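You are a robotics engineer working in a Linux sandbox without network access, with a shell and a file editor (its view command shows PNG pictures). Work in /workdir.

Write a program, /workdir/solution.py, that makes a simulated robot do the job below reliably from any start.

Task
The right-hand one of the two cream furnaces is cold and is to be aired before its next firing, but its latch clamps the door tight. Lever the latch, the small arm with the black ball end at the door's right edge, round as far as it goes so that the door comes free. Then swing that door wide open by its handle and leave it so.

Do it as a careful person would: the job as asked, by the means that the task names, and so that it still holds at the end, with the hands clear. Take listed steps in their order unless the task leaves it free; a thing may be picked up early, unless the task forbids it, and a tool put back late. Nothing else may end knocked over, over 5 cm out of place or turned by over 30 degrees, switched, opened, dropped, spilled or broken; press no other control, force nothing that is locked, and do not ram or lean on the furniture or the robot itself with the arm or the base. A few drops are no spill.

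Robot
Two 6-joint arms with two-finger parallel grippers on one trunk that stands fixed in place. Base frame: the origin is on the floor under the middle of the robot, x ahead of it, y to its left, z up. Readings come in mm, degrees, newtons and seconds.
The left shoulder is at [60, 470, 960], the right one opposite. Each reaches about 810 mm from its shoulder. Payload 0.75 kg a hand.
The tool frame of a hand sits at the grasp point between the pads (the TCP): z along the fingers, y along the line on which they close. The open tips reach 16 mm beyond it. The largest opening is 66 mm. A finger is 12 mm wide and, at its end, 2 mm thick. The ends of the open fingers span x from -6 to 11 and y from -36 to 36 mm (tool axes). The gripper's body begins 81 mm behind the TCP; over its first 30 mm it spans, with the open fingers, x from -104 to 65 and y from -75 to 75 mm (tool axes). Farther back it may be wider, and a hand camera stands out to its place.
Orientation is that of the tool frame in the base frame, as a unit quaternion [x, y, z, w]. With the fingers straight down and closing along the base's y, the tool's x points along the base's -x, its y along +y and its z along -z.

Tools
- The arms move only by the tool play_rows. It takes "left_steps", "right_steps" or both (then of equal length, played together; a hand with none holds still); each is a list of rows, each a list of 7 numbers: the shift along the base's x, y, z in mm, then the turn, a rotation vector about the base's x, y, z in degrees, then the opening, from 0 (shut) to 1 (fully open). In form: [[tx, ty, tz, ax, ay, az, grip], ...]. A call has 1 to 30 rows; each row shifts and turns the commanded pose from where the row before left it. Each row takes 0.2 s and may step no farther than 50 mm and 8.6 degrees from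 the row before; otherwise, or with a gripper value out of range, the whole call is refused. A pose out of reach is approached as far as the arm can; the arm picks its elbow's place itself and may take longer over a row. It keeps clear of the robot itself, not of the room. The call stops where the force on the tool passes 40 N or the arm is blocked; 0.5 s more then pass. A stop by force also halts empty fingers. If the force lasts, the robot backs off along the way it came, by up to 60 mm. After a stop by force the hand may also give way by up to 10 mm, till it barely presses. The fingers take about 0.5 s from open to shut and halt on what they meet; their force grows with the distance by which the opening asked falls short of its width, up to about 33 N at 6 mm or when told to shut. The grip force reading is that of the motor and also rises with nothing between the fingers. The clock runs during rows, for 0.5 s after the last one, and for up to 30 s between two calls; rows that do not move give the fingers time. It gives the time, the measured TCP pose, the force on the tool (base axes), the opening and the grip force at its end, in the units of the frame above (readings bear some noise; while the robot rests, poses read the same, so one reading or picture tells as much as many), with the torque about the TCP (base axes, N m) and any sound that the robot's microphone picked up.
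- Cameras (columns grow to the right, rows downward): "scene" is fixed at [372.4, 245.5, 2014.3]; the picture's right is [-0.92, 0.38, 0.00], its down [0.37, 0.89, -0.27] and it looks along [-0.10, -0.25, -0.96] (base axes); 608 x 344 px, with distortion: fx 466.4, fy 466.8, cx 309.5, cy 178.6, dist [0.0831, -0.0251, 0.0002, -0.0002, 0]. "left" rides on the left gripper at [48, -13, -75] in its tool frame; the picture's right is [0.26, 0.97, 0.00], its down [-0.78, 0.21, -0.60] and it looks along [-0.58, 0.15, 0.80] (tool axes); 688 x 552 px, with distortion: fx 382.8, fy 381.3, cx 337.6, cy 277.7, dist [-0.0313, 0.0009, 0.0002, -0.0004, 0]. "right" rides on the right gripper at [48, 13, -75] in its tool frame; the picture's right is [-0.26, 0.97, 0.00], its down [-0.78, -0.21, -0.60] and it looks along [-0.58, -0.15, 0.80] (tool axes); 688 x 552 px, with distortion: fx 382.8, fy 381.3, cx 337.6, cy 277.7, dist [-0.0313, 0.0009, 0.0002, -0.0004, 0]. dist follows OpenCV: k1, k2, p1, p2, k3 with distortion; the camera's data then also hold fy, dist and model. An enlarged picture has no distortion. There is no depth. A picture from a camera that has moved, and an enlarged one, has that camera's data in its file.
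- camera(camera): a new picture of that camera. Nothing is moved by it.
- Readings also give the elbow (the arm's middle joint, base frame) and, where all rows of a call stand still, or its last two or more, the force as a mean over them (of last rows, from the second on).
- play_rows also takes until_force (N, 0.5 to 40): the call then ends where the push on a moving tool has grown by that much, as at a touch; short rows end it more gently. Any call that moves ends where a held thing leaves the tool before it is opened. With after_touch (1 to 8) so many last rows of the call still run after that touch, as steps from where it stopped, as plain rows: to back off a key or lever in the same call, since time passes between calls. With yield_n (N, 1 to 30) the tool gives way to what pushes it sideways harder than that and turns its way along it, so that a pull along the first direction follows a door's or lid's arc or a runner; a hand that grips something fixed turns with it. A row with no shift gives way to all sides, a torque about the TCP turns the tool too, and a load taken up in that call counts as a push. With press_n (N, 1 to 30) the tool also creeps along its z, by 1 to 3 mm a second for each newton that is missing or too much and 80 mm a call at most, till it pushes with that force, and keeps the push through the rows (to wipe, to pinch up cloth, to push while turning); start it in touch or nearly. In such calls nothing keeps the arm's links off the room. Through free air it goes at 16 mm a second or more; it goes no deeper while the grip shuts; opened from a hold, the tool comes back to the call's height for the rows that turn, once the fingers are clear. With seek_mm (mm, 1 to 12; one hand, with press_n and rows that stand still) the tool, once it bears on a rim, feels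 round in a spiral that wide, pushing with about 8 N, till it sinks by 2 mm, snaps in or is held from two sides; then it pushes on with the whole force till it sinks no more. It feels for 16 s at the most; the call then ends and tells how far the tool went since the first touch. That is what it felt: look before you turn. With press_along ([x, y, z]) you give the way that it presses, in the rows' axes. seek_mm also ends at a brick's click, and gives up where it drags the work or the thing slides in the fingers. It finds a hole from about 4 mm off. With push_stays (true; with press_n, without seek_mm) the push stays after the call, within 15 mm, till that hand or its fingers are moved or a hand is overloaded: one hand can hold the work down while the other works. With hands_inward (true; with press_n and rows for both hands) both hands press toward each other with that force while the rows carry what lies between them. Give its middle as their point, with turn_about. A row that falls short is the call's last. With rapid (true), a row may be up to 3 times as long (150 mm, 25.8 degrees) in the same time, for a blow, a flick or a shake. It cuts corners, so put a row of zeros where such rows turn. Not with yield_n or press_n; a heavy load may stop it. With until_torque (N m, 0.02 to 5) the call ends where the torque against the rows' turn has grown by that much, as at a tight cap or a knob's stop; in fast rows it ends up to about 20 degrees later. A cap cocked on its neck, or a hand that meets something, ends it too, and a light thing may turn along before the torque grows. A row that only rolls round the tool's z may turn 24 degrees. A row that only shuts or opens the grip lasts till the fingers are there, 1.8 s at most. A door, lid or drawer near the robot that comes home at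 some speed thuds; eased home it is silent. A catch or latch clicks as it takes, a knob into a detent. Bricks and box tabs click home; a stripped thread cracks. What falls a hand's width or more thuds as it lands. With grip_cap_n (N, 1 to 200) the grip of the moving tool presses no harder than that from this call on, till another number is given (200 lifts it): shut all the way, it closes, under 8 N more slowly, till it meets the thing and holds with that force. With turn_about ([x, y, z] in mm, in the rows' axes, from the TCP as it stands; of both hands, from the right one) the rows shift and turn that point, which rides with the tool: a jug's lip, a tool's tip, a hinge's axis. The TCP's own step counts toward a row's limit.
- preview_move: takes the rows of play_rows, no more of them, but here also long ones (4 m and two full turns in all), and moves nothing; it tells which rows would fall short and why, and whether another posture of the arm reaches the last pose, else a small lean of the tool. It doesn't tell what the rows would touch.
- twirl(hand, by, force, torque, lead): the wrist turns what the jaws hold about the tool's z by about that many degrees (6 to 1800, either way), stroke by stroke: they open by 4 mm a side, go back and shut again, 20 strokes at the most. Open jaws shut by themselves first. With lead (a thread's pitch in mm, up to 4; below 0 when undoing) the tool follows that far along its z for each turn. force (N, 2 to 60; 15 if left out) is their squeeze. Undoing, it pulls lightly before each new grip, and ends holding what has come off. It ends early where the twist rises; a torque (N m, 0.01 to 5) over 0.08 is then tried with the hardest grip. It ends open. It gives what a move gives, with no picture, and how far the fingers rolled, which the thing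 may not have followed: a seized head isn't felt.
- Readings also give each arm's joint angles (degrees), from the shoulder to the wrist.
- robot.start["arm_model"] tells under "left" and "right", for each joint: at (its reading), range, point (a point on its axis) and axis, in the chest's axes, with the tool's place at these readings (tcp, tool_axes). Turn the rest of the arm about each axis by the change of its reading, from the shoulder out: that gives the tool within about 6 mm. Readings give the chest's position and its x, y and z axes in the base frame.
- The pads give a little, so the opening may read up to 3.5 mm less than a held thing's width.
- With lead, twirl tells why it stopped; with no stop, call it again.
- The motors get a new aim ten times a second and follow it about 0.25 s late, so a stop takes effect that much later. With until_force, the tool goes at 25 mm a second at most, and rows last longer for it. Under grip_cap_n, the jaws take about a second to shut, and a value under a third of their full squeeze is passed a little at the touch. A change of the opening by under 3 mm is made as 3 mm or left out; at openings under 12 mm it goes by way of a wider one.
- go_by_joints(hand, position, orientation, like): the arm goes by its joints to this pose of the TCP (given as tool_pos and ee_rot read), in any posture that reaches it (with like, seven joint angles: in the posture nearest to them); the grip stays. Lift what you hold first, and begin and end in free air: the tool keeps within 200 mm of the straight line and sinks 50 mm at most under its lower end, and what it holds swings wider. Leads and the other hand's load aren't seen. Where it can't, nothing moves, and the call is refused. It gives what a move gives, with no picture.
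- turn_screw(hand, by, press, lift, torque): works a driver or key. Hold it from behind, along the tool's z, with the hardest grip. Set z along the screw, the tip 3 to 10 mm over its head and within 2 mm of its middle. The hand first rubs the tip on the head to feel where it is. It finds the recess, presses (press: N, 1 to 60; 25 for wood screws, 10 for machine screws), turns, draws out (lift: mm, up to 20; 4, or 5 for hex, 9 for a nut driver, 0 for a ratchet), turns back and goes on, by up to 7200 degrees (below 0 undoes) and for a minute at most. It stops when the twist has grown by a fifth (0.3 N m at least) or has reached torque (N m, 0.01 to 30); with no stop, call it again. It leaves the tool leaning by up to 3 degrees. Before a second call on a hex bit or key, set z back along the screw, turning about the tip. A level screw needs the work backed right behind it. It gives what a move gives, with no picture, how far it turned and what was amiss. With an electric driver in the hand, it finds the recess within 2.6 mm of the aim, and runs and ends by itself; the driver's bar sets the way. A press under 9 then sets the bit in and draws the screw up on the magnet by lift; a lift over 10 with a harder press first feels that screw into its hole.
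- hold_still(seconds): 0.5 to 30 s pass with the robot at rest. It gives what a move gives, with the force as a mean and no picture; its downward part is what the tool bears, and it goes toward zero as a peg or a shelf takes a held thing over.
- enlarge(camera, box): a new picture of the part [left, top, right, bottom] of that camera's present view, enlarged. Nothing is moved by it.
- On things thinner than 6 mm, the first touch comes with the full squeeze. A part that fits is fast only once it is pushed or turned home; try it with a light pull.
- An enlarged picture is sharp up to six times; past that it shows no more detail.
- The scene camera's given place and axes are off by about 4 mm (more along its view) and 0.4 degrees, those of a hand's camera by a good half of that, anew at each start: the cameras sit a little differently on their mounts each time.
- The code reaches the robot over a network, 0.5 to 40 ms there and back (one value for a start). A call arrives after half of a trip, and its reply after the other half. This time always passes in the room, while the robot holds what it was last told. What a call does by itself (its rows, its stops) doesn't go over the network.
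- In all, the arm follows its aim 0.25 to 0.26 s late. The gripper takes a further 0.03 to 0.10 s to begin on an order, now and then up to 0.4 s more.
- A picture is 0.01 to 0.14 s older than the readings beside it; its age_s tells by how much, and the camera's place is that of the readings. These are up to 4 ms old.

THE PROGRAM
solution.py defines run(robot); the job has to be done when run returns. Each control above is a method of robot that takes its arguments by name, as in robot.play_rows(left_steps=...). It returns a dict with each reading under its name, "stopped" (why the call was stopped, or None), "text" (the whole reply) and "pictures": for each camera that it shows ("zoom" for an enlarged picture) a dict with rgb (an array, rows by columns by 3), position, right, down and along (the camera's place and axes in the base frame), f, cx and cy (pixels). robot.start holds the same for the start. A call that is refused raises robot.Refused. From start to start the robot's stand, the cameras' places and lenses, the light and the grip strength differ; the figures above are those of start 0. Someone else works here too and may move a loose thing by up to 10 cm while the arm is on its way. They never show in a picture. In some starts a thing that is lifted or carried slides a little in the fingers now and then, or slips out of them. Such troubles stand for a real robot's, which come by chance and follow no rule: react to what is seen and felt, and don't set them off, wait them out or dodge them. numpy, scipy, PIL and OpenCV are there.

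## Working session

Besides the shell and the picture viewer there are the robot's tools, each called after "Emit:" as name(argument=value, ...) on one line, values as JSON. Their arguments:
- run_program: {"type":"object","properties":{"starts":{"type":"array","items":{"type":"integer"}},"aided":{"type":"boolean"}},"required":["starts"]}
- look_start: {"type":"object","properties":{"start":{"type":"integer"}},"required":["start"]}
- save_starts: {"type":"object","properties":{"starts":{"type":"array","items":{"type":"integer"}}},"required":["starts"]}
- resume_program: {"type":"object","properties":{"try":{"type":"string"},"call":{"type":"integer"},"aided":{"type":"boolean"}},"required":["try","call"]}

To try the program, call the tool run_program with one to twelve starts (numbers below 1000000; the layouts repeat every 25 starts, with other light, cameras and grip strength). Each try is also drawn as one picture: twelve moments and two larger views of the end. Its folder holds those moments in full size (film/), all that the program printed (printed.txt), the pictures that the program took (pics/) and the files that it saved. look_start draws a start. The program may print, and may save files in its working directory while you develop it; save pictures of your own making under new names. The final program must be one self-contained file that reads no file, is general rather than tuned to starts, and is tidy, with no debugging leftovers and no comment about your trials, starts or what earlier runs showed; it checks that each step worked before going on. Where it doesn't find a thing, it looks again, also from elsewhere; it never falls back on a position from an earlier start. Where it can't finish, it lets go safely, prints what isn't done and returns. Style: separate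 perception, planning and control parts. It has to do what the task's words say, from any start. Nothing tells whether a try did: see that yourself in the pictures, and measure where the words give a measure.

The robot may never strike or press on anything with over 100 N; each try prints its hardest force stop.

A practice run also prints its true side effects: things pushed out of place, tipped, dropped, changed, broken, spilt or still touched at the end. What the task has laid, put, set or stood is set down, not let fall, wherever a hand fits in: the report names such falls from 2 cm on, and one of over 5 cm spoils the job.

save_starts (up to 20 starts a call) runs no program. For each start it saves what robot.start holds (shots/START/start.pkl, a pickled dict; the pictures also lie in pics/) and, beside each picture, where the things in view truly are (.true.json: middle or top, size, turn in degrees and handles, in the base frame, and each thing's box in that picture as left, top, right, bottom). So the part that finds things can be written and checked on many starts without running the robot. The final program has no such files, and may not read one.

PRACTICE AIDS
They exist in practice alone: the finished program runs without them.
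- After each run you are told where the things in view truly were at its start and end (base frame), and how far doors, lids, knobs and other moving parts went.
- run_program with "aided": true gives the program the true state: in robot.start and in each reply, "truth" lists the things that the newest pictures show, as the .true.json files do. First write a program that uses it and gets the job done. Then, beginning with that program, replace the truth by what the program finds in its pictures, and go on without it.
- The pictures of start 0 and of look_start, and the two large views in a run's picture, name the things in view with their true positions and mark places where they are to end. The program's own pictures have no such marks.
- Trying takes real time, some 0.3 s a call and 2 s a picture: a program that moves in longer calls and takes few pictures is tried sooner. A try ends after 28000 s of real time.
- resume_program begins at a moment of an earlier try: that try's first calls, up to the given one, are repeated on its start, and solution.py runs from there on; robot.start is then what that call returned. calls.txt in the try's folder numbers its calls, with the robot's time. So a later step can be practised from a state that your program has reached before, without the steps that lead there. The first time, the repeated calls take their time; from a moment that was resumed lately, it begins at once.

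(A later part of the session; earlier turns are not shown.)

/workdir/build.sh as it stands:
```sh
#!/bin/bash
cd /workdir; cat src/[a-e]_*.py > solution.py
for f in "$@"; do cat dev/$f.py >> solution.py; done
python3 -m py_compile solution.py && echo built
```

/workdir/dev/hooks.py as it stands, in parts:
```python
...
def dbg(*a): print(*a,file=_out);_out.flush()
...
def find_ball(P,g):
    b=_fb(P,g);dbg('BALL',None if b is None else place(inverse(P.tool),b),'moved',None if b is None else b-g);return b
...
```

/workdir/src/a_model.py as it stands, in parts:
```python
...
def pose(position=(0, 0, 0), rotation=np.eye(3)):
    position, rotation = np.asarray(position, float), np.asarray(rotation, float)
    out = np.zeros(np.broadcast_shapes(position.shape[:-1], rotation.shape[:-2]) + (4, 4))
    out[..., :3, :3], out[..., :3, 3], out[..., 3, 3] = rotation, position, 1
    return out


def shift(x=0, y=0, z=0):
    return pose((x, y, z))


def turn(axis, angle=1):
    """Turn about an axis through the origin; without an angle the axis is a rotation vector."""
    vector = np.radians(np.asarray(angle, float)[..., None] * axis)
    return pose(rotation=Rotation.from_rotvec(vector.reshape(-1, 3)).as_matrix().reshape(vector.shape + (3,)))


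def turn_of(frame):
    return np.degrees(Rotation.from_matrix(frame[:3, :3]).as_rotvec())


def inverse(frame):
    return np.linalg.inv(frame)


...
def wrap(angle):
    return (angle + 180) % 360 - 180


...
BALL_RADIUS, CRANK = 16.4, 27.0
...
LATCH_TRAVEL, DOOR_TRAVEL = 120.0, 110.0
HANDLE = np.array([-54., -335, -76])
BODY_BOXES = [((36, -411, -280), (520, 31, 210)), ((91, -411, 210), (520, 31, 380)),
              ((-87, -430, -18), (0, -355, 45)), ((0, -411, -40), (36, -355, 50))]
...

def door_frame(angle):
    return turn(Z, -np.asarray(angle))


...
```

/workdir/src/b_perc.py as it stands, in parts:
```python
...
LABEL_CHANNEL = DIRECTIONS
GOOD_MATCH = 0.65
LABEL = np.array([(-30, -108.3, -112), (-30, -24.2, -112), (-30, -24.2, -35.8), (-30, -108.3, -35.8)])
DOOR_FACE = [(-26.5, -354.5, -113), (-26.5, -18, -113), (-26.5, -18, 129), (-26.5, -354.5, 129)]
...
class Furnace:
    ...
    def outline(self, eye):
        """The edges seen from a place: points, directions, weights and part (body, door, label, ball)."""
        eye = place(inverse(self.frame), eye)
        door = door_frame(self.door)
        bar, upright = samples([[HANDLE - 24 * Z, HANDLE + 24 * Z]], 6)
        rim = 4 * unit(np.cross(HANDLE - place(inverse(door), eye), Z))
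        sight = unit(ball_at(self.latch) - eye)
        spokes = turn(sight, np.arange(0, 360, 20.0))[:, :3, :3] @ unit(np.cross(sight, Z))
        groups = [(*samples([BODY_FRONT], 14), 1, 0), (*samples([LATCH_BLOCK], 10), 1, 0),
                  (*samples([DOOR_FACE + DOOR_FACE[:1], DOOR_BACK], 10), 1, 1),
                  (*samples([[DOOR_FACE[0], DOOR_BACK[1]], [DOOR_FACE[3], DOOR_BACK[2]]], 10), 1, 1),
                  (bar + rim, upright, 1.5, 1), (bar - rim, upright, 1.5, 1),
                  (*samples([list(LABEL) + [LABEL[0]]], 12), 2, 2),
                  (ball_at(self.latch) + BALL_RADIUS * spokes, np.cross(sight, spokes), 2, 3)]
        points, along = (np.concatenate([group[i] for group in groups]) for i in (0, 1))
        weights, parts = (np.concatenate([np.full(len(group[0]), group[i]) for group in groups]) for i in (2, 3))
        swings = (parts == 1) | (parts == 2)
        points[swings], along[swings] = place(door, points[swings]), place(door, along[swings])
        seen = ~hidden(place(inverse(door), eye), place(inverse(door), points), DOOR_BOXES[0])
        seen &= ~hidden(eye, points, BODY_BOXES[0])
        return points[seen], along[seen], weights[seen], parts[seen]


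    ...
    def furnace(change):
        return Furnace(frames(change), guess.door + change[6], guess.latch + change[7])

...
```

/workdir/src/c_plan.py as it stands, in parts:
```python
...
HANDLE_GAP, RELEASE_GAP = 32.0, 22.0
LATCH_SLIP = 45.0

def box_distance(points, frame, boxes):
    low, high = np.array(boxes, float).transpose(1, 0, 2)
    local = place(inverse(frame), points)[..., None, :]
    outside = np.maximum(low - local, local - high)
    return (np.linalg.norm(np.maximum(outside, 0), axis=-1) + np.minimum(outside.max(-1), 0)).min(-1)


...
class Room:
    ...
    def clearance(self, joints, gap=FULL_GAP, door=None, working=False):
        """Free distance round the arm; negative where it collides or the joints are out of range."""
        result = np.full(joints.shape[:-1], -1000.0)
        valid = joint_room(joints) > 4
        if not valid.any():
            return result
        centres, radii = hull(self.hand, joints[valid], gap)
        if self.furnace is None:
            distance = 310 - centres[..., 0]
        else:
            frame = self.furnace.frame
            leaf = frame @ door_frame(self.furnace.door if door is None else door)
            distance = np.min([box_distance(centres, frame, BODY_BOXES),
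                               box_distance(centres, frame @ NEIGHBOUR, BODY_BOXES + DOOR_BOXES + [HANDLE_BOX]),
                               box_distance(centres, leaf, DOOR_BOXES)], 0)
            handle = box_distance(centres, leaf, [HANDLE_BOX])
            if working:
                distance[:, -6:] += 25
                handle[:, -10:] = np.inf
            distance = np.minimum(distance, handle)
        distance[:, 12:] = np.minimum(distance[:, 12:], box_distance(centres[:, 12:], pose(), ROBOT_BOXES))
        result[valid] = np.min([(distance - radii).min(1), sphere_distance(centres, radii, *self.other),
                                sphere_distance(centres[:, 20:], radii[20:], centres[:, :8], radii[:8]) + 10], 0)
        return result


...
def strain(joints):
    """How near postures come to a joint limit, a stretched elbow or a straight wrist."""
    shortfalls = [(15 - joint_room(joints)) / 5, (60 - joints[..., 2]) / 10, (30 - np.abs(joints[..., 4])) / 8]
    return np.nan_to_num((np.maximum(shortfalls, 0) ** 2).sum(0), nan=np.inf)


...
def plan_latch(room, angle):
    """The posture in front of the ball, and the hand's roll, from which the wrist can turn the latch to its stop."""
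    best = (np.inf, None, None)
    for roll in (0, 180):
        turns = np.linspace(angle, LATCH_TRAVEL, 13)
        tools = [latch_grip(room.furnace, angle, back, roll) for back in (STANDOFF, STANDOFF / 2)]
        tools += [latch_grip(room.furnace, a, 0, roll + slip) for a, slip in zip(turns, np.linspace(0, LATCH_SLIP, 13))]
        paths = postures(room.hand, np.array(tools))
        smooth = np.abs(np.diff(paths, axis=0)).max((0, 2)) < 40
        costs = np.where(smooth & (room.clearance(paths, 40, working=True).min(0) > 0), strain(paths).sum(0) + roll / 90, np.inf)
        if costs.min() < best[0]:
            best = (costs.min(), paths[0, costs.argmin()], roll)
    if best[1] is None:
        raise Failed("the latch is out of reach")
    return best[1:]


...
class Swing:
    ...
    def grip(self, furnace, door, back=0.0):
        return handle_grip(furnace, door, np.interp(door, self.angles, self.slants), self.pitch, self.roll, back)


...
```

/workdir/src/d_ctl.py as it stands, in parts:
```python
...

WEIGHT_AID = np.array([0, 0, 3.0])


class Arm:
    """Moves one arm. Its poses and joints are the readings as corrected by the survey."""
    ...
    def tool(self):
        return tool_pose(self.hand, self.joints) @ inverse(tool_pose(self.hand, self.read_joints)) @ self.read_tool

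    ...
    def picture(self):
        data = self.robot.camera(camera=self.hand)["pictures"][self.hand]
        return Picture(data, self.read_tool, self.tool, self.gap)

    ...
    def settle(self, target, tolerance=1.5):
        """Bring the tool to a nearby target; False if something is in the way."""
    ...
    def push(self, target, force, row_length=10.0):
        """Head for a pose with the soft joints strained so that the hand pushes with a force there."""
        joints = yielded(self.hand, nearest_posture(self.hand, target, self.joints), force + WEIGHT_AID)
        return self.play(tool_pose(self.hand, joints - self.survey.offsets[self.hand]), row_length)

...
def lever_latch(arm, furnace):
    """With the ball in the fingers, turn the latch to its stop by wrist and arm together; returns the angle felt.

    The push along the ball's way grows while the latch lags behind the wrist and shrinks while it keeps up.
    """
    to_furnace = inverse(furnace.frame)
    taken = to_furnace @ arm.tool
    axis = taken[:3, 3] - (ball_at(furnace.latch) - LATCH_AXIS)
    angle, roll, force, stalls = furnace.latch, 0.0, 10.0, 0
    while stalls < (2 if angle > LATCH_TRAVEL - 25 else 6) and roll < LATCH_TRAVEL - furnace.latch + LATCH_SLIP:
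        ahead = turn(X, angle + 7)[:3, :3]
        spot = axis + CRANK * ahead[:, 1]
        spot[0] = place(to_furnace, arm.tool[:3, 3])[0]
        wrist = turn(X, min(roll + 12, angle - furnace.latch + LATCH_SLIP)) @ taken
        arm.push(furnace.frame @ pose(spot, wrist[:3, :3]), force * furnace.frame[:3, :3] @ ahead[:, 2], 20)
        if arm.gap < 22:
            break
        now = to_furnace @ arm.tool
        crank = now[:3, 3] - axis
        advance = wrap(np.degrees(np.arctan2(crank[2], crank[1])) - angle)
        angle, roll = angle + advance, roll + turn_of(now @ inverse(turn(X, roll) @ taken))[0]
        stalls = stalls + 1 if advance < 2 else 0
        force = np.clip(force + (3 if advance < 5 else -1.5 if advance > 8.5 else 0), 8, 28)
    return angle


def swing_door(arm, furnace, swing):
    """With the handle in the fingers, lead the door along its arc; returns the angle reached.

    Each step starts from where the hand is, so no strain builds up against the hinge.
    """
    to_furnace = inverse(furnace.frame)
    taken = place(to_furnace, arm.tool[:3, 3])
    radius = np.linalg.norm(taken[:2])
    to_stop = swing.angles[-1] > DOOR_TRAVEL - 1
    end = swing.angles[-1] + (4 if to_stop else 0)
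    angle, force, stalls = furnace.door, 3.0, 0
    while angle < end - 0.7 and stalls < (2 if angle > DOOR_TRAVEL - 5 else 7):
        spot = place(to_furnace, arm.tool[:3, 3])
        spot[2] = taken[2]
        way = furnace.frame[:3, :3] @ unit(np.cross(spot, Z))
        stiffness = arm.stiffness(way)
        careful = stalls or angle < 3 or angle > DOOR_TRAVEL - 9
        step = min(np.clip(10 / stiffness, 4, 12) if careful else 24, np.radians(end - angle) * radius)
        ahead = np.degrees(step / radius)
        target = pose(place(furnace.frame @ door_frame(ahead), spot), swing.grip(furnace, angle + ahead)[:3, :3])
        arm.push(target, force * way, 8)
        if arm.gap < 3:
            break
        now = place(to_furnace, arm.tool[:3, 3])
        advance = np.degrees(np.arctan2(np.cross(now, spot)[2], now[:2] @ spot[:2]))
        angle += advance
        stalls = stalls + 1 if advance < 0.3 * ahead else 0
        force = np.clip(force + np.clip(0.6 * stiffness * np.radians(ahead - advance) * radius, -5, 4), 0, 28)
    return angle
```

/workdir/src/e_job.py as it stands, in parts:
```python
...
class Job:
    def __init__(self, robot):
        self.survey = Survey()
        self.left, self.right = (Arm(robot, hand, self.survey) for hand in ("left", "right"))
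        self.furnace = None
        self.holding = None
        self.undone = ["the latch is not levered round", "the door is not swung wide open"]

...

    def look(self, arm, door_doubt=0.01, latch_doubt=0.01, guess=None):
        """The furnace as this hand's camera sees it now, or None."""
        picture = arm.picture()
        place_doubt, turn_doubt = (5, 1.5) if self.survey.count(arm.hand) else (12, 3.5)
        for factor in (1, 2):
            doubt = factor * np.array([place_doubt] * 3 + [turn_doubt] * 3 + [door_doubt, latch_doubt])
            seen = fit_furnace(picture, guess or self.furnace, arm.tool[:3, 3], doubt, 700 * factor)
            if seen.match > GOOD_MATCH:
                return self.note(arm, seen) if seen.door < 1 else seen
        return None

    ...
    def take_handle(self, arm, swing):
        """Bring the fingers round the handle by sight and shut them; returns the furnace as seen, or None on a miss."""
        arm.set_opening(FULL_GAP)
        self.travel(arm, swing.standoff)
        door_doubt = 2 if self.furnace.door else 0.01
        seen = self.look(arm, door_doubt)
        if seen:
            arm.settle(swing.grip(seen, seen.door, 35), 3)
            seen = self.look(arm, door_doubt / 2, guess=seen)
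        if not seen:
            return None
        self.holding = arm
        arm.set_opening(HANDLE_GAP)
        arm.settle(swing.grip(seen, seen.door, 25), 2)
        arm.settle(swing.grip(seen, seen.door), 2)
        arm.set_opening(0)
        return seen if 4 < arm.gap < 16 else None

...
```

View /tmp/m.png

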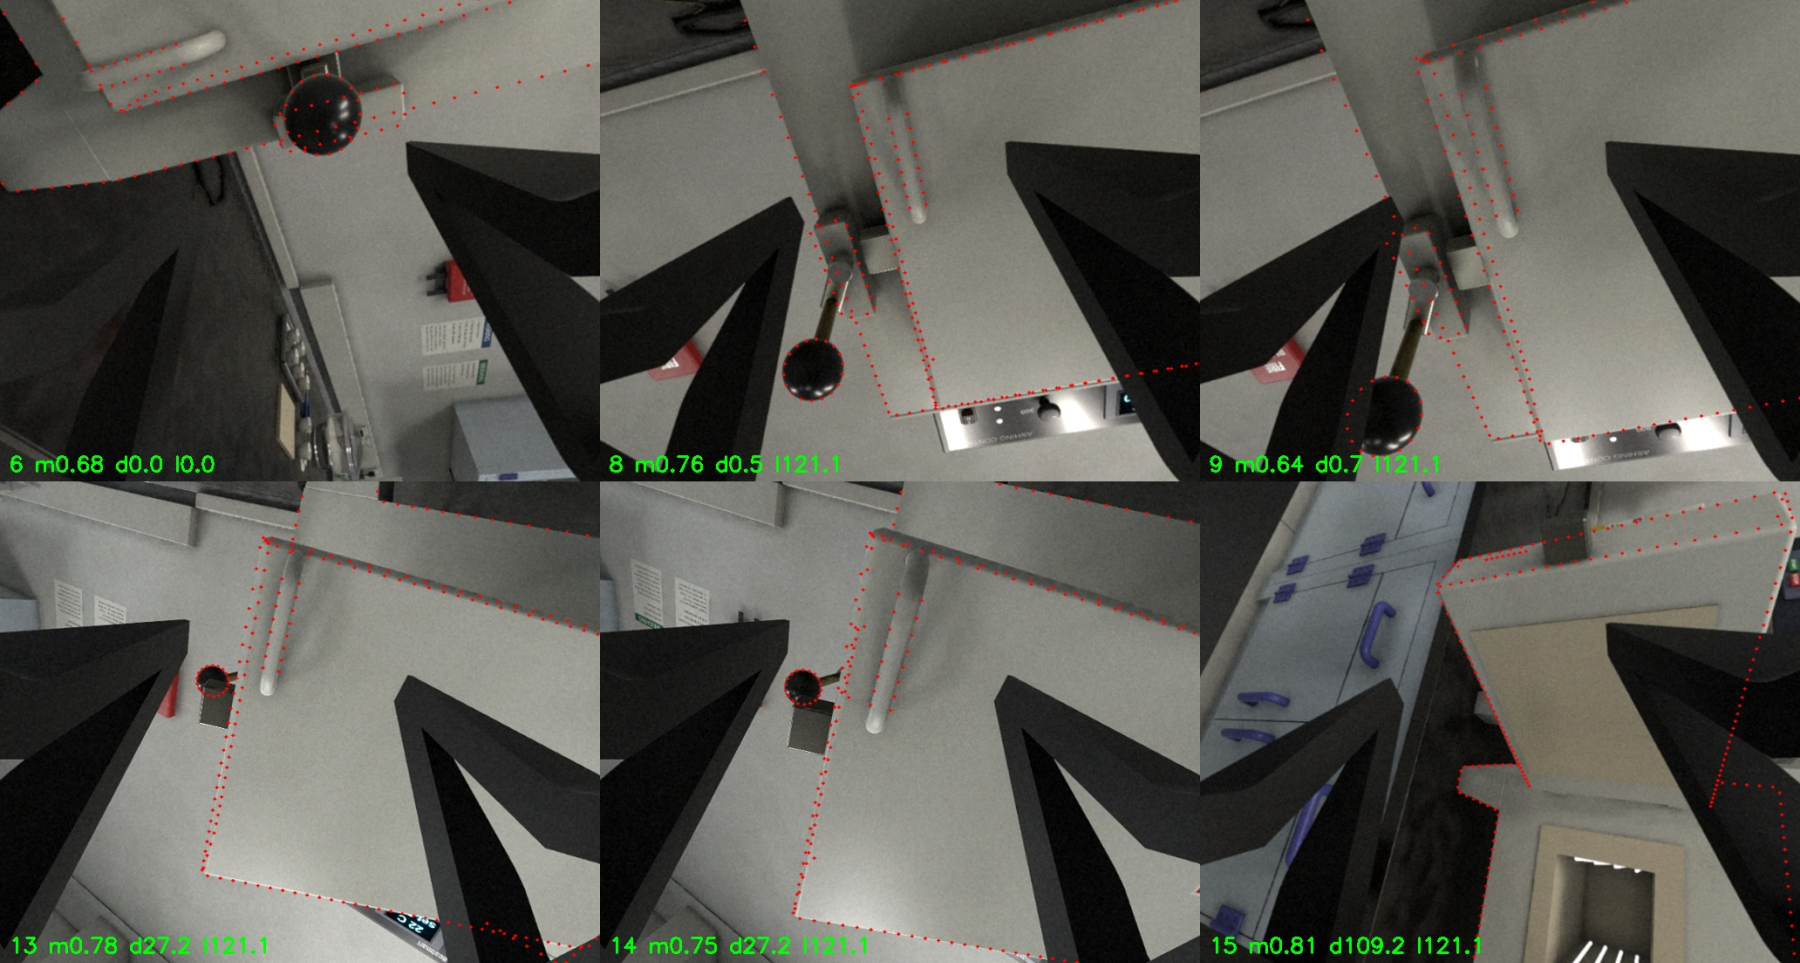

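```bash
cd /workdir && python3 - <<'E'
def sub(f,a,b):
    s=open(f).read();assert a in s,(f,a);open(f,'w').write(s.replace(a,b))
f='src/a_model.py'
s=open(f).read();a=s.index("BODY_BOXES =");b=s.index("def door_frame")
open(f,'w').write(s[:a]+'''BODY_BOX = ((34, -412, -280), (520, 32, 212))
LEAF_BOX = ((-30, -355, -116), (28, 0, 130))
DOOR_BOXES = [LEAF_BOX, ((28, -310, -75), (42, -60, 90)), ((-8, -382, -15), (28, -355, 22))]
HANDLE_BOX = ((-59, -340, -110), (-30, -330, -42))
LATCH_BOXES = [((-87, -430, -18), (0, -355, 45)), ((0, -414, -40), (34, -355, 52))]
BEHIND_FRONT = ((34, -3000, -2000), (3000, 3000, 2000))
NEIGHBOUR = shift(y=534)
ROBOT_BOXES = [((-3000, -3000, 0), (3000, 3000, 852)), ((-225, -25, 800), (-175, 25, 2000))] + [
    box for y in (-470, 470) for box in (((-150, y - 50, 800), (-30, y + 50, 915)), ((0, y - 60, 800), (120, y + 60, 925)))]
ELBOW_ROOM = 900.0


'''+s[b:])
sub('src/b_perc.py','DOOR_BOXES[0]','LEAF_BOX');sub('src/b_perc.py','BODY_BOXES[0]','BODY_BOX')
sub('src/b_perc.py','GOOD_MATCH = 0.65\n','SURE_MATCH, FAIR_MATCH = 0.68, 0.55\n');sub('src/b_perc.py','> GOOD_MATCH','> SURE_MATCH')
sub('src/c_plan.py','''            distance = np.min([box_distance(centres, frame, BODY_BOXES),
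                               box_distance(centres, frame @ NEIGHBOUR, BODY_BOXES + DOOR_BOXES + [HANDLE_BOX]),
                               box_distance(centres, leaf, DOOR_BOXES)], 0)
            handle = box_distance(centres, leaf, [HANDLE_BOX])
            if working:
                distance[:, -6:] += 25
                handle[:, -10:] = np.inf
            distance = np.minimum(distance, handle)
''','''            distance = np.minimum(box_distance(centres, frame @ NEIGHBOUR, LATCH_BOXES + [BEHIND_FRONT, LEAF_BOX, HANDLE_BOX]),
                                  box_distance(centres, leaf, DOOR_BOXES))
            grips = np.minimum(box_distance(centres, frame, LATCH_BOXES), box_distance(centres, leaf, [HANDLE_BOX]))
            if working:
                distance[:, -6:] += 25
                grips[:, -10:] = np.inf
            distance = np.minimum(distance, grips)
        distance = np.minimum(distance, ELBOW_ROOM - np.abs(centres[..., 1]))
''')
sub('src/c_plan.py','LATCH_SLIP = 45.0','LATCH_LAG, LATCH_SLIP = 15.0, 60.0')
sub('src/c_plan.py','    for roll in (0, 180):\n        turns','    for roll in (-LATCH_LAG, 180 - LATCH_LAG):\n        turns')
sub('src/c_plan.py','strain(paths).sum(0) + roll / 90','strain(paths).sum(0) + abs(roll) / 45')
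f='src/d_ctl.py'
s=open(f).read();a=s.index("    angle, roll, force, stalls =");b=s.index("def swing_door")
open(f,'w').write(s[:a]+'''    angle, roll, force, stalls = furnace.latch, 0.0, 12.0, 0
    while stalls < (2 if angle > LATCH_TRAVEL - 25 else 5) and roll < angle - furnace.latch + LATCH_SLIP and arm.gap > 22:
        ahead = turn(X, angle + 7)[:3, :3]
        wrist = turn(X, roll + 12) @ taken
        arm.push(furnace.frame @ pose(axis + CRANK * ahead[:, 1], wrist[:3, :3]), force * furnace.frame[:3, :3] @ ahead[:, 2], 20)
        now = to_furnace @ arm.tool
        crank = now[:3, 3] - axis
        advance = wrap(np.degrees(np.arctan2(crank[2], crank[1])) - angle)
        angle, roll = angle + advance, roll + turn_of(now @ inverse(turn(X, roll) @ taken))[0]
        stalls = stalls + 1 if advance < 2.5 else 0
        force = np.clip(force + np.clip(0.7 * (8 - advance), -2, 3), 6, 22)
    return angle


'''+s[b:])
sub(f,'stalls < (2 if angle > DOOR_TRAVEL - 5 else 7)','stalls < (1 if angle > DOOR_TRAVEL - 3 else 7)')
sub(f,'if arm.gap < 3:','if arm.gap < EMPTY_GAP:')
sub(f,'WEIGHT_AID = np.array([0, 0, 3.0])\n','WEIGHT_AID = np.array([0, 0, 3.0])\nEMPTY_GAP = 2.0\n')
sub(f,'0.6 * stiffness * np.radians(ahead - advance) * radius, -5, 4)','0.6 * stiffness * np.radians(0.85 * ahead - advance) * radius, -5, 4)')
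f='src/e_job.py'
sub(f,'> GOOD_MATCH','> FAIR_MATCH')
sub(f,'''        door_doubt = 2 if self.furnace.door else 0.01
        seen = self.look(arm, door_doubt)
        if seen:
            arm.settle(swing.grip(seen, seen.door, 35), 3)
            seen = self.look(arm, door_doubt / 2, guess=seen)
''','''        seen = self.look(arm, door_doubt=2 if self.furnace.door > 1 else 0.01)
''')
sub(f,'seen if 4 < arm.gap','seen if EMPTY_GAP < arm.gap')
sub(f,', latch_doubt=0.01, guess=None)',', latch_doubt=0.01)');sub(f,'guess or self.furnace','self.furnace')
open('dev/hooks.py','a').write('''
_lg=Arm.let_go
def _letgo(s,*a):
    P=s.picture();_S['n']+=1;cv2.imwrite('fit%02d.jpg'%_S['n'],np.clip(P.rgb*1.4,0,255).astype(np.uint8)[...,::-1]);dbg('HELD',_S['n'])
    if s.gap>20: find_ball(P,s.tool[:3,3])
    return _lg(s,*a)
Arm.let_go=_letgo
''')
E
cat > dev/brief.sh <<'E'
#!/bin/bash
for d in "$@"; do echo "== $d"; grep -E 'FIT|BALL|push|STOP|TEXT|^<<|gap [0-9]\.' $d/out.txt | sed -E 's/ t [0-9.]+ p / /; s/lag \[[^]]*\] //; s/q \[[^]]*\]//; s/np.float64//g; s/array//g; s/ +/ /g' | cut -c1-170; done
E
chmod +x dev/brief.sh; ./build.sh hooks
```

```text
built
```

Emit:
run_program(starts=[2,3], aided=true)

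```text
start 2: the program ran to its end; ended at 202 s after 164 calls; force stops 1, the hardest at 40 N; side effects: furnace2 door was not taken as far as it goes; picture: runs/013_start2/film.png
truly, at the start (base frame, mm): right furnace latch middle [352.0, -81.0, 1066.0], turned to -0.0 degrees (shut 0.0, open 120.0); right furnace door middle [396.0, 108.0, 1073.0], turned to 0.0 degrees (shut 0.0, open 110.0); left furnace latch middle [352.0, 453.0, 1066.0], turned to -0.0 degrees (shut 0.0, open 120.0); left furnace door middle [396.0, 642.0, 1073.0], turned to 0.0 degrees (shut 0.0, open 110.0)
truly, at the end (base frame, mm): right furnace latch middle [352.0, -114.0, 1085.0], turned to 120.0 degrees (shut 0.0, open 120.0); right furnace door middle [209.0, 301.0, 1073.0], turned to 92.0 degrees (shut 0.0, open 110.0); left furnace latch middle [352.0, 453.0, 1066.0], turned to -0.0 degrees (shut 0.0, open 120.0); left furnace door middle [396.0, 642.0, 1073.0], turned to 0.0 degrees (shut 0.0, open 110.0)
truly, parts that move: right furnace latch turns from 0 (shut) to 120 (open) degrees: -0 at the start, -0 to 120 on the way, 120 at the end; right furnace door turns from 0 (shut) to 110 (open) degrees: 0 at the start, 0 to 93 on the way, 92 at the end; left furnace latch turns from 0 (shut) to 120 (open) degrees: -0 at the start, -0 to -0 on the way, -0 at the end; left furnace door turns from 0 (shut) to 110 (open) degrees: 0 at the start, 0 to 0 on the way, 0 at the end; right furnace controller start key slides from 0 (shut) to 3 (open) mm: -0 at the start, -0 to -0 on the way, -0 at the end; right furnace controller stop key slides from 0 (shut) to 3 (open) mm: -0 at the start, -0 to -0 on the way, -0 at the end; right furnace controller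 heat dial turns from 0 (shut) to 120 (open) degrees: 0 at the start, 0 to 0 on the way, 0 at the end; left furnace controller stop key slides from 0 (shut) to 3 (open) mm: -0 at the start, -0 to -0 on the way, -0 at the end
Done: the latch is at 120 degrees and the door stands open at 93.

start 3: the program ran to its end; ended at 203 s after 161 calls; force stops 0; side effects: none; picture: runs/013_start3/film.png
truly, at the start (base frame, mm): right furnace latch middle [552.0, -131.0, 1066.0], turned to -0.0 degrees (shut 0.0, open 120.0); right furnace door middle [596.0, 58.0, 1073.0], turned to 0.0 degrees (shut 0.0, open 110.0); left furnace latch middle [552.0, 403.0, 1066.0], turned to -0.0 degrees (shut 0.0, open 120.0); left furnace door middle [596.0, 592.0, 1073.0], turned to 0.0 degrees (shut 0.0, open 110.0); left furnace controller heat dial middle [674.0, 549.0, 1366.0], turned to 0.0 degrees (shut 0.0, open 120.0); left furnace controller power switch middle [683.0, 449.0, 1367.0], turned to 24.0 degrees (shut 0.0, open 24.0)
truly, at the end (base frame, mm): right furnace latch middle [552.0, -164.0, 1085.0], turned to 120.0 degrees (shut 0.0, open 120.0); right furnace door middle [420.0, 309.0, 1073.0], turned to 110.0 degrees (shut 0.0, open 110.0)
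truly, parts that move: right furnace latch turns from 0 (shut) to 120 (open) degrees: -0 at the start, -0 to 120 on the way, 120 at the end; right furnace door turns from 0 (shut) to 110 (open) degrees: 0 at the start, 0 to 110 on the way, 110 at the end; left furnace latch turns from 0 (shut) to 120 (open) degrees: -0 at the start, -0 to -0 on the way, -0 at the end; left furnace door turns from 0 (shut) to 110 (open) degrees: 0 at the start, 0 to 0 on the way, 0 at the end; left furnace controller heat dial turns from 0 (shut) to 120 (open) degrees: 0 at the start, 0 to 0 on the way, 0 at the end; left furnace controller power switch turns from 0 (shut) to 24 (open) degrees: 24 at the start, 24 to 24 on the way, 24 at the end; right furnace controller start key slides from 0 (shut) to 3 (open) mm: -0 at the start, -0 to -0 on the way, -0 at the end; right furnace controller stop key slides from 0 (shut) to 3 (open) mm: -0 at the start, -0 to -0 on the way, -0 at the end
Done: the latch is at 120 degrees and the door stands open at 109.
```

```bash
cd /workdir && ls runs | tail -20 && dev/brief.sh runs/013_start2 | head -80; wc -l src/*.py
```

```text
002_start1
004_start9
005_start9
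006_start9
007_start1
008_start2
008_start9
009_start2
009_start9
010_start2
010_start3
010_start5
010_start7
011_start3
012_start3
013_start2
013_start3
== runs/013_start2
FIT 1 match 0.95 door -0.0 latch 0.0 guess 0.0 0.0 dhandle [ -5.5 -11.5 1.2] drot [-3.1 -2.3 4. ] at [ 347.3 313.1 1047.6]
FIT 2 match 0.89 door -0.0 latch 0.0 guess 0.0 0.0 dhandle [33.8 -3.1 -7. ] drot [ 4.8 -0.7 -3. ] at [ 406.5 297.9 1088. ]
FIT 3 match 0.86 door 0.0 latch 0.0 guess -0.0 0.0 dhandle [-8.6 -8.6 3.6] drot [-0.5 -0. -1.4] at [ 393.9 283.8 1064.3]
<< find_furnace [ 397.8 290.6 1062.9] [ 0. 0. -0.8] 0.00025882562808940337 0.0014001183080168548 {'left': ([ 1. , -0.4, -0.3, -0.8, 0.9, 4.3]), 'right': ([-1.9, -0. , 0.2
FIT 4 match 0.93 door 0.0 latch 0.0 guess 0.0 0.0 dhandle [ 6.5 -9. 4.5] drot [-0.3 -0.9 -1.4] at [ 411.4 280.4 1066.8]
BALL [10.9 -8. 75.3] moved [-0.3 0.8 0.4]
BALL [-1.1 -3.8 33.8] moved [-1.3 -0.5 0.1]
BALL [-1.2 0.6 3.4] moved [-0.1 0.1 -0. ]
BALL [-0.3 1.3 -0.2] moved [ 0.2 -0.2 0.1]
 r push12.0 [ 320.9 -81.9 1065.3] F [0.3, -5.0, -12.8] gap 31.0 L 5.4 D 0.0 
 r push15.0 [ 320.9 -82.6 1067.5] F [-1.8, 3.5, -14.3] gap 30.6 L 12.4 D 0.0 
 r push17.0 [ 321. -83.6 1070.4] F [-3.7, 3.4, -16.1] gap 30.6 L 21.5 D 0.0 
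 r push17.8 [ 321.3 -85.2 1073.2] F [-2.8, 7.0, -16.7] gap 30.6 L 30.7 D 0.0 
 r push18.2 [ 321.3 -86.7 1075.7] F [-4.7, 4.7, -16.1] gap 30.6 L 39.7 D 0.0 
 r push19.0 [ 321.1 -89. 1078. ] F [-5.5, 18.6, -15.3] gap 30.6 L 48.7 D 0.0 
 r push19.2 [ 321.6 -91.9 1079.9] F [-4.4, 18.7, -13.5] gap 30.6 L 58.1 D 0.0 
 r push18.9 [ 321.4 -94.6 1081.2] F [-4.8, 22.6, -12.5] gap 30.6 L 67.3 D 0.0 
 r push19.4 [ 321.4 -98.1 1082.4] F [-6.3, 20.1, -11.1] gap 30.6 L 76.4 D 0.0 
 r push18.3 [ 321.5 -101.2 1082.8] F [-4.1, 25.9, -9.9] gap 30.6 L 85.7 D 0.0 
 r push17.9 [ 321.6 -104.9 1082.6] F [-2.4, 28.2, -8.7] gap 30.6 L 95.1 D 0.0 
 r push16.3 [ 321.7 -108.4 1081.7] F [-2.1, 30.6, -4.2] gap 30.6 L 104.5 D 0.0 
 r push14.5 [ 321.9 -111.4 1080.7] F [0.0, 30.7, -2.1] gap 30.6 L 114.1 D 0.0 
 r push13.0 [ 322. -112.8 1079.6] F [3.8, 30.9, -0.6] gap 30.6 L 120.0 D 0.0 
 r push14.9 [ 322.4 -110.5 1078.2] F [3.2, 3.9, -0.2] gap 30.2 L 120.0 D 0.0 STOP stopped in row 2 (right hand): the force on the tool passed its limit at 40 N (the readi
 r push17.9 [ 321.8 -110.5 1078.5] F [9.1, 30.8, -5.6] gap 30.2 L 120.0 D 0.0 
BALL [-3.9 0.1 -2.7] moved [-2.7 -2.4 3. ]
 r push0.0 [ 321.7 -109.6 1078.5] F [6.0, 2.7, -4.5] gap 29.9 L 120.0 D 0.0 
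FIT 6 match 0.91 door 0.0 latch 120.0 guess 0.0 101.1 dhandle [ 0.5 -0.6 -0.6] drot [ 0.1 -0.2 0.1] at [ 396.6 288.3 1062.8]
<< free_latch [ 397.2 288.7 1062.7] [ 0. 0. -1.] 0.002362094590756269 119.99108340805526 {'left': ([ 1.2, -0.3, -0.3, -0.8, 0.9, 4.3]), 'right': ([-1. , 0.1, 0.1, 3.3, 1.
FIT 7 match 0.83 door 0.0 latch 120.0 guess 0.0 120.0 dhandle [-3. 5.1 -5.1] drot [0.2 2. 0.3] at [ 395.2 293.8 1056.7]
 r [336.1 -40.6 987.1] F [-2.3, -4.4, 3.6] gap 7.9 L 120.0 D -0.0 
 r push3.0 [333.2 -39.9 987. ] F [15.7, -3.3, 1.0] gap 7.9 L 120.0 D 0.4 
 r push5.4 [316.8 -36.3 986.7] F [0.8, -14.2, 3.4] gap 7.9 L 120.0 D 3.3 
 r push3.2 [290.5 -29. 986.5] F [2.4, -13.2, 1.0] gap 7.9 L 120.0 D 7.8 
 r push1.0 [267.5 -20.6 986.4] F [3.3, -14.0, 0.4] gap 7.9 L 120.0 D 11.9 
 r push0.0 [248.2 -12.1 986.2] F [3.7, -14.4, -0.7] gap 7.9 L 120.0 D 15.4 
 r push0.0 [230.4 -2.9 985.9] F [4.2, -17.9, -1.3] gap 7.9 L 120.0 D 18.8 
 r push0.1 [212.6 7.8 985.9] F [5.4, -19.4, -1.5] gap 7.9 L 120.0 D 22.3 
 r push0.0 [195.5 19.4 985.6] F [4.1, -24.0, -0.5] gap 7.9 L 120.0 D 25.8 
 r push0.0 [188.4 24.4 985.6] F [5.4, -25.9, -1.5] gap 7.9 L 120.0 D 27.2 
 r push0.0 [188.3 24.4 985.6] F [1.8, -5.7, 3.7] gap 7.9 L 120.0 D 27.2 
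<< pull_door [ 397.9 289.9 1064.9] [ 0. 0. -0.9] 27.494838892420322 119.99086388680125 {'left': ([ 1. , -0.4, -0.4, -0.8, 0.9, 4.1]), 'right': ([-1.3, -0.2, -0.1, 2.9, 1.
FIT 9 match 0.78 door 26.4 latch 120.0 guess 27.5 120.0 dhandle [6.6 0.2 1.3] drot [ 0.1 -0.2 0.4] at [ 397.2 295.2 1067.4]
 l [196.9 19.5 989.4] F [-1.7, -0.8, 4.3] gap 4.3 L 120.0 D 26.9 
 l push3.0 [179.9 32. 989.1] F [-0.4, -14.2, 6.0] gap 4.3 L 120.0 D 30.5 
 l push2.5 [163.3 46.4 988.9] F [-1.5, -14.6, 5.3] gap 4.3 L 120.0 D 34.2 
 l push1.3 [148.2 61.3 989. ] F [-2.1, -13.5, 4.7] gap 4.3 L 120.0 D 37.9 
 l push0.7 [134.6 77.1 988.9] F [-2.9, -13.9, 4.2] gap 4.3 L 120.0 D 41.4 
 l push0.3 [122.7 92.2 988.5] F [1.4, -11.7, 2.1] gap 4.3 L 120.0 D 44.7 
 l push1.6 [111.6 109.3 988.5] F [0.6, -12.9, 2.6] gap 4.3 L 120.0 D 48.1 
 l push1.7 [101.2 127.3 988.4] F [-0.2, -11.9, 1.2] gap 4.3 L 120.0 D 51.7 
 l push1.1 [ 92. 145.8 988. ] F [-0.4, -12.1, 1.2] gap 4.3 L 120.0 D 55.2 
 l push0.8 [ 83.8 164.9 988. ] F [-1.9, -12.5, -1.0] gap 4.3 L 120.0 D 58.8 
 l push0.2 [ 76.9 184.7 988. ] F [-2.1, -11.9, -1.5] gap 4.3 L 120.0 D 62.3 
 l push0.0 [ 71.1 205.1 987.7] F [-3.4, -12.0, -2.0] gap 4.3 L 120.0 D 65.9 
 l push0.0 [ 66.6 225.2 987.7] F [-5.0, -11.8, -3.5] gap 4.3 L 120.0 D 69.4 
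 l push0.0 [ 63.3 245.6 987.4] F [-2.7, -11.0, -2.7] gap 4.3 L 120.0 D 72.9 
 l push0.0 [ 61. 266.5 987.4] F [-3.1, -12.1, -4.2] gap 4.3 L 120.0 D 76.4 
 l push0.0 [ 60.3 288.4 987.5] F [-4.9, -10.6, -6.7] gap 4.3 L 120.0 D 80.1 
 l push0.0 [ 60.8 311. 987.5] F [-6.5, -10.2, -7.3] gap 4.3 L 120.0 D 83.8 
 l push0.0 [ 63. 334.3 987.4] F [-6.1, -10.0, -10.7] gap 4.3 L 120.0 D 87.8 
 l push0.0 [ 66.7 357. 987.6] F [-3.3, -9.3, -13.7] gap 4.3 L 120.0 D 91.6 
 l push0.0 [ 68.4 364.6 987.7] F [-3.8, -9.2, -14.7] gap 4.3 L 120.0 D 93.0 
 l push0.0 [ 68.7 364.7 987.7] F [-7.2, 2.9, 0.3] gap 4.3 L 120.0 D 93.0 
<< pull_door [ 397.9 289.9 1064.9] [ 0. 0. -0.9] 92.2992978448021 119.99086388680125 {'left': ([ 1. , -0.4, -0.4, -0.8, 0.9, 4.1]), 'right': ([-1.3, -0.2, -0.1, 2.9, 1.6,
FIT 11 match 0.84 door 93.0 latch 120.0 guess 92.3 120.0 dhandle [4.2 4.4 3.9] drot [-0.5 0.1 -0.1] at [ 401.2 290.3 1068.7]
  174 src/a_model.py
  281 src/b_perc.py
  204 src/c_plan.py
  160 src/d_ctl.py
  184 src/e_job.py
 1003 total
```

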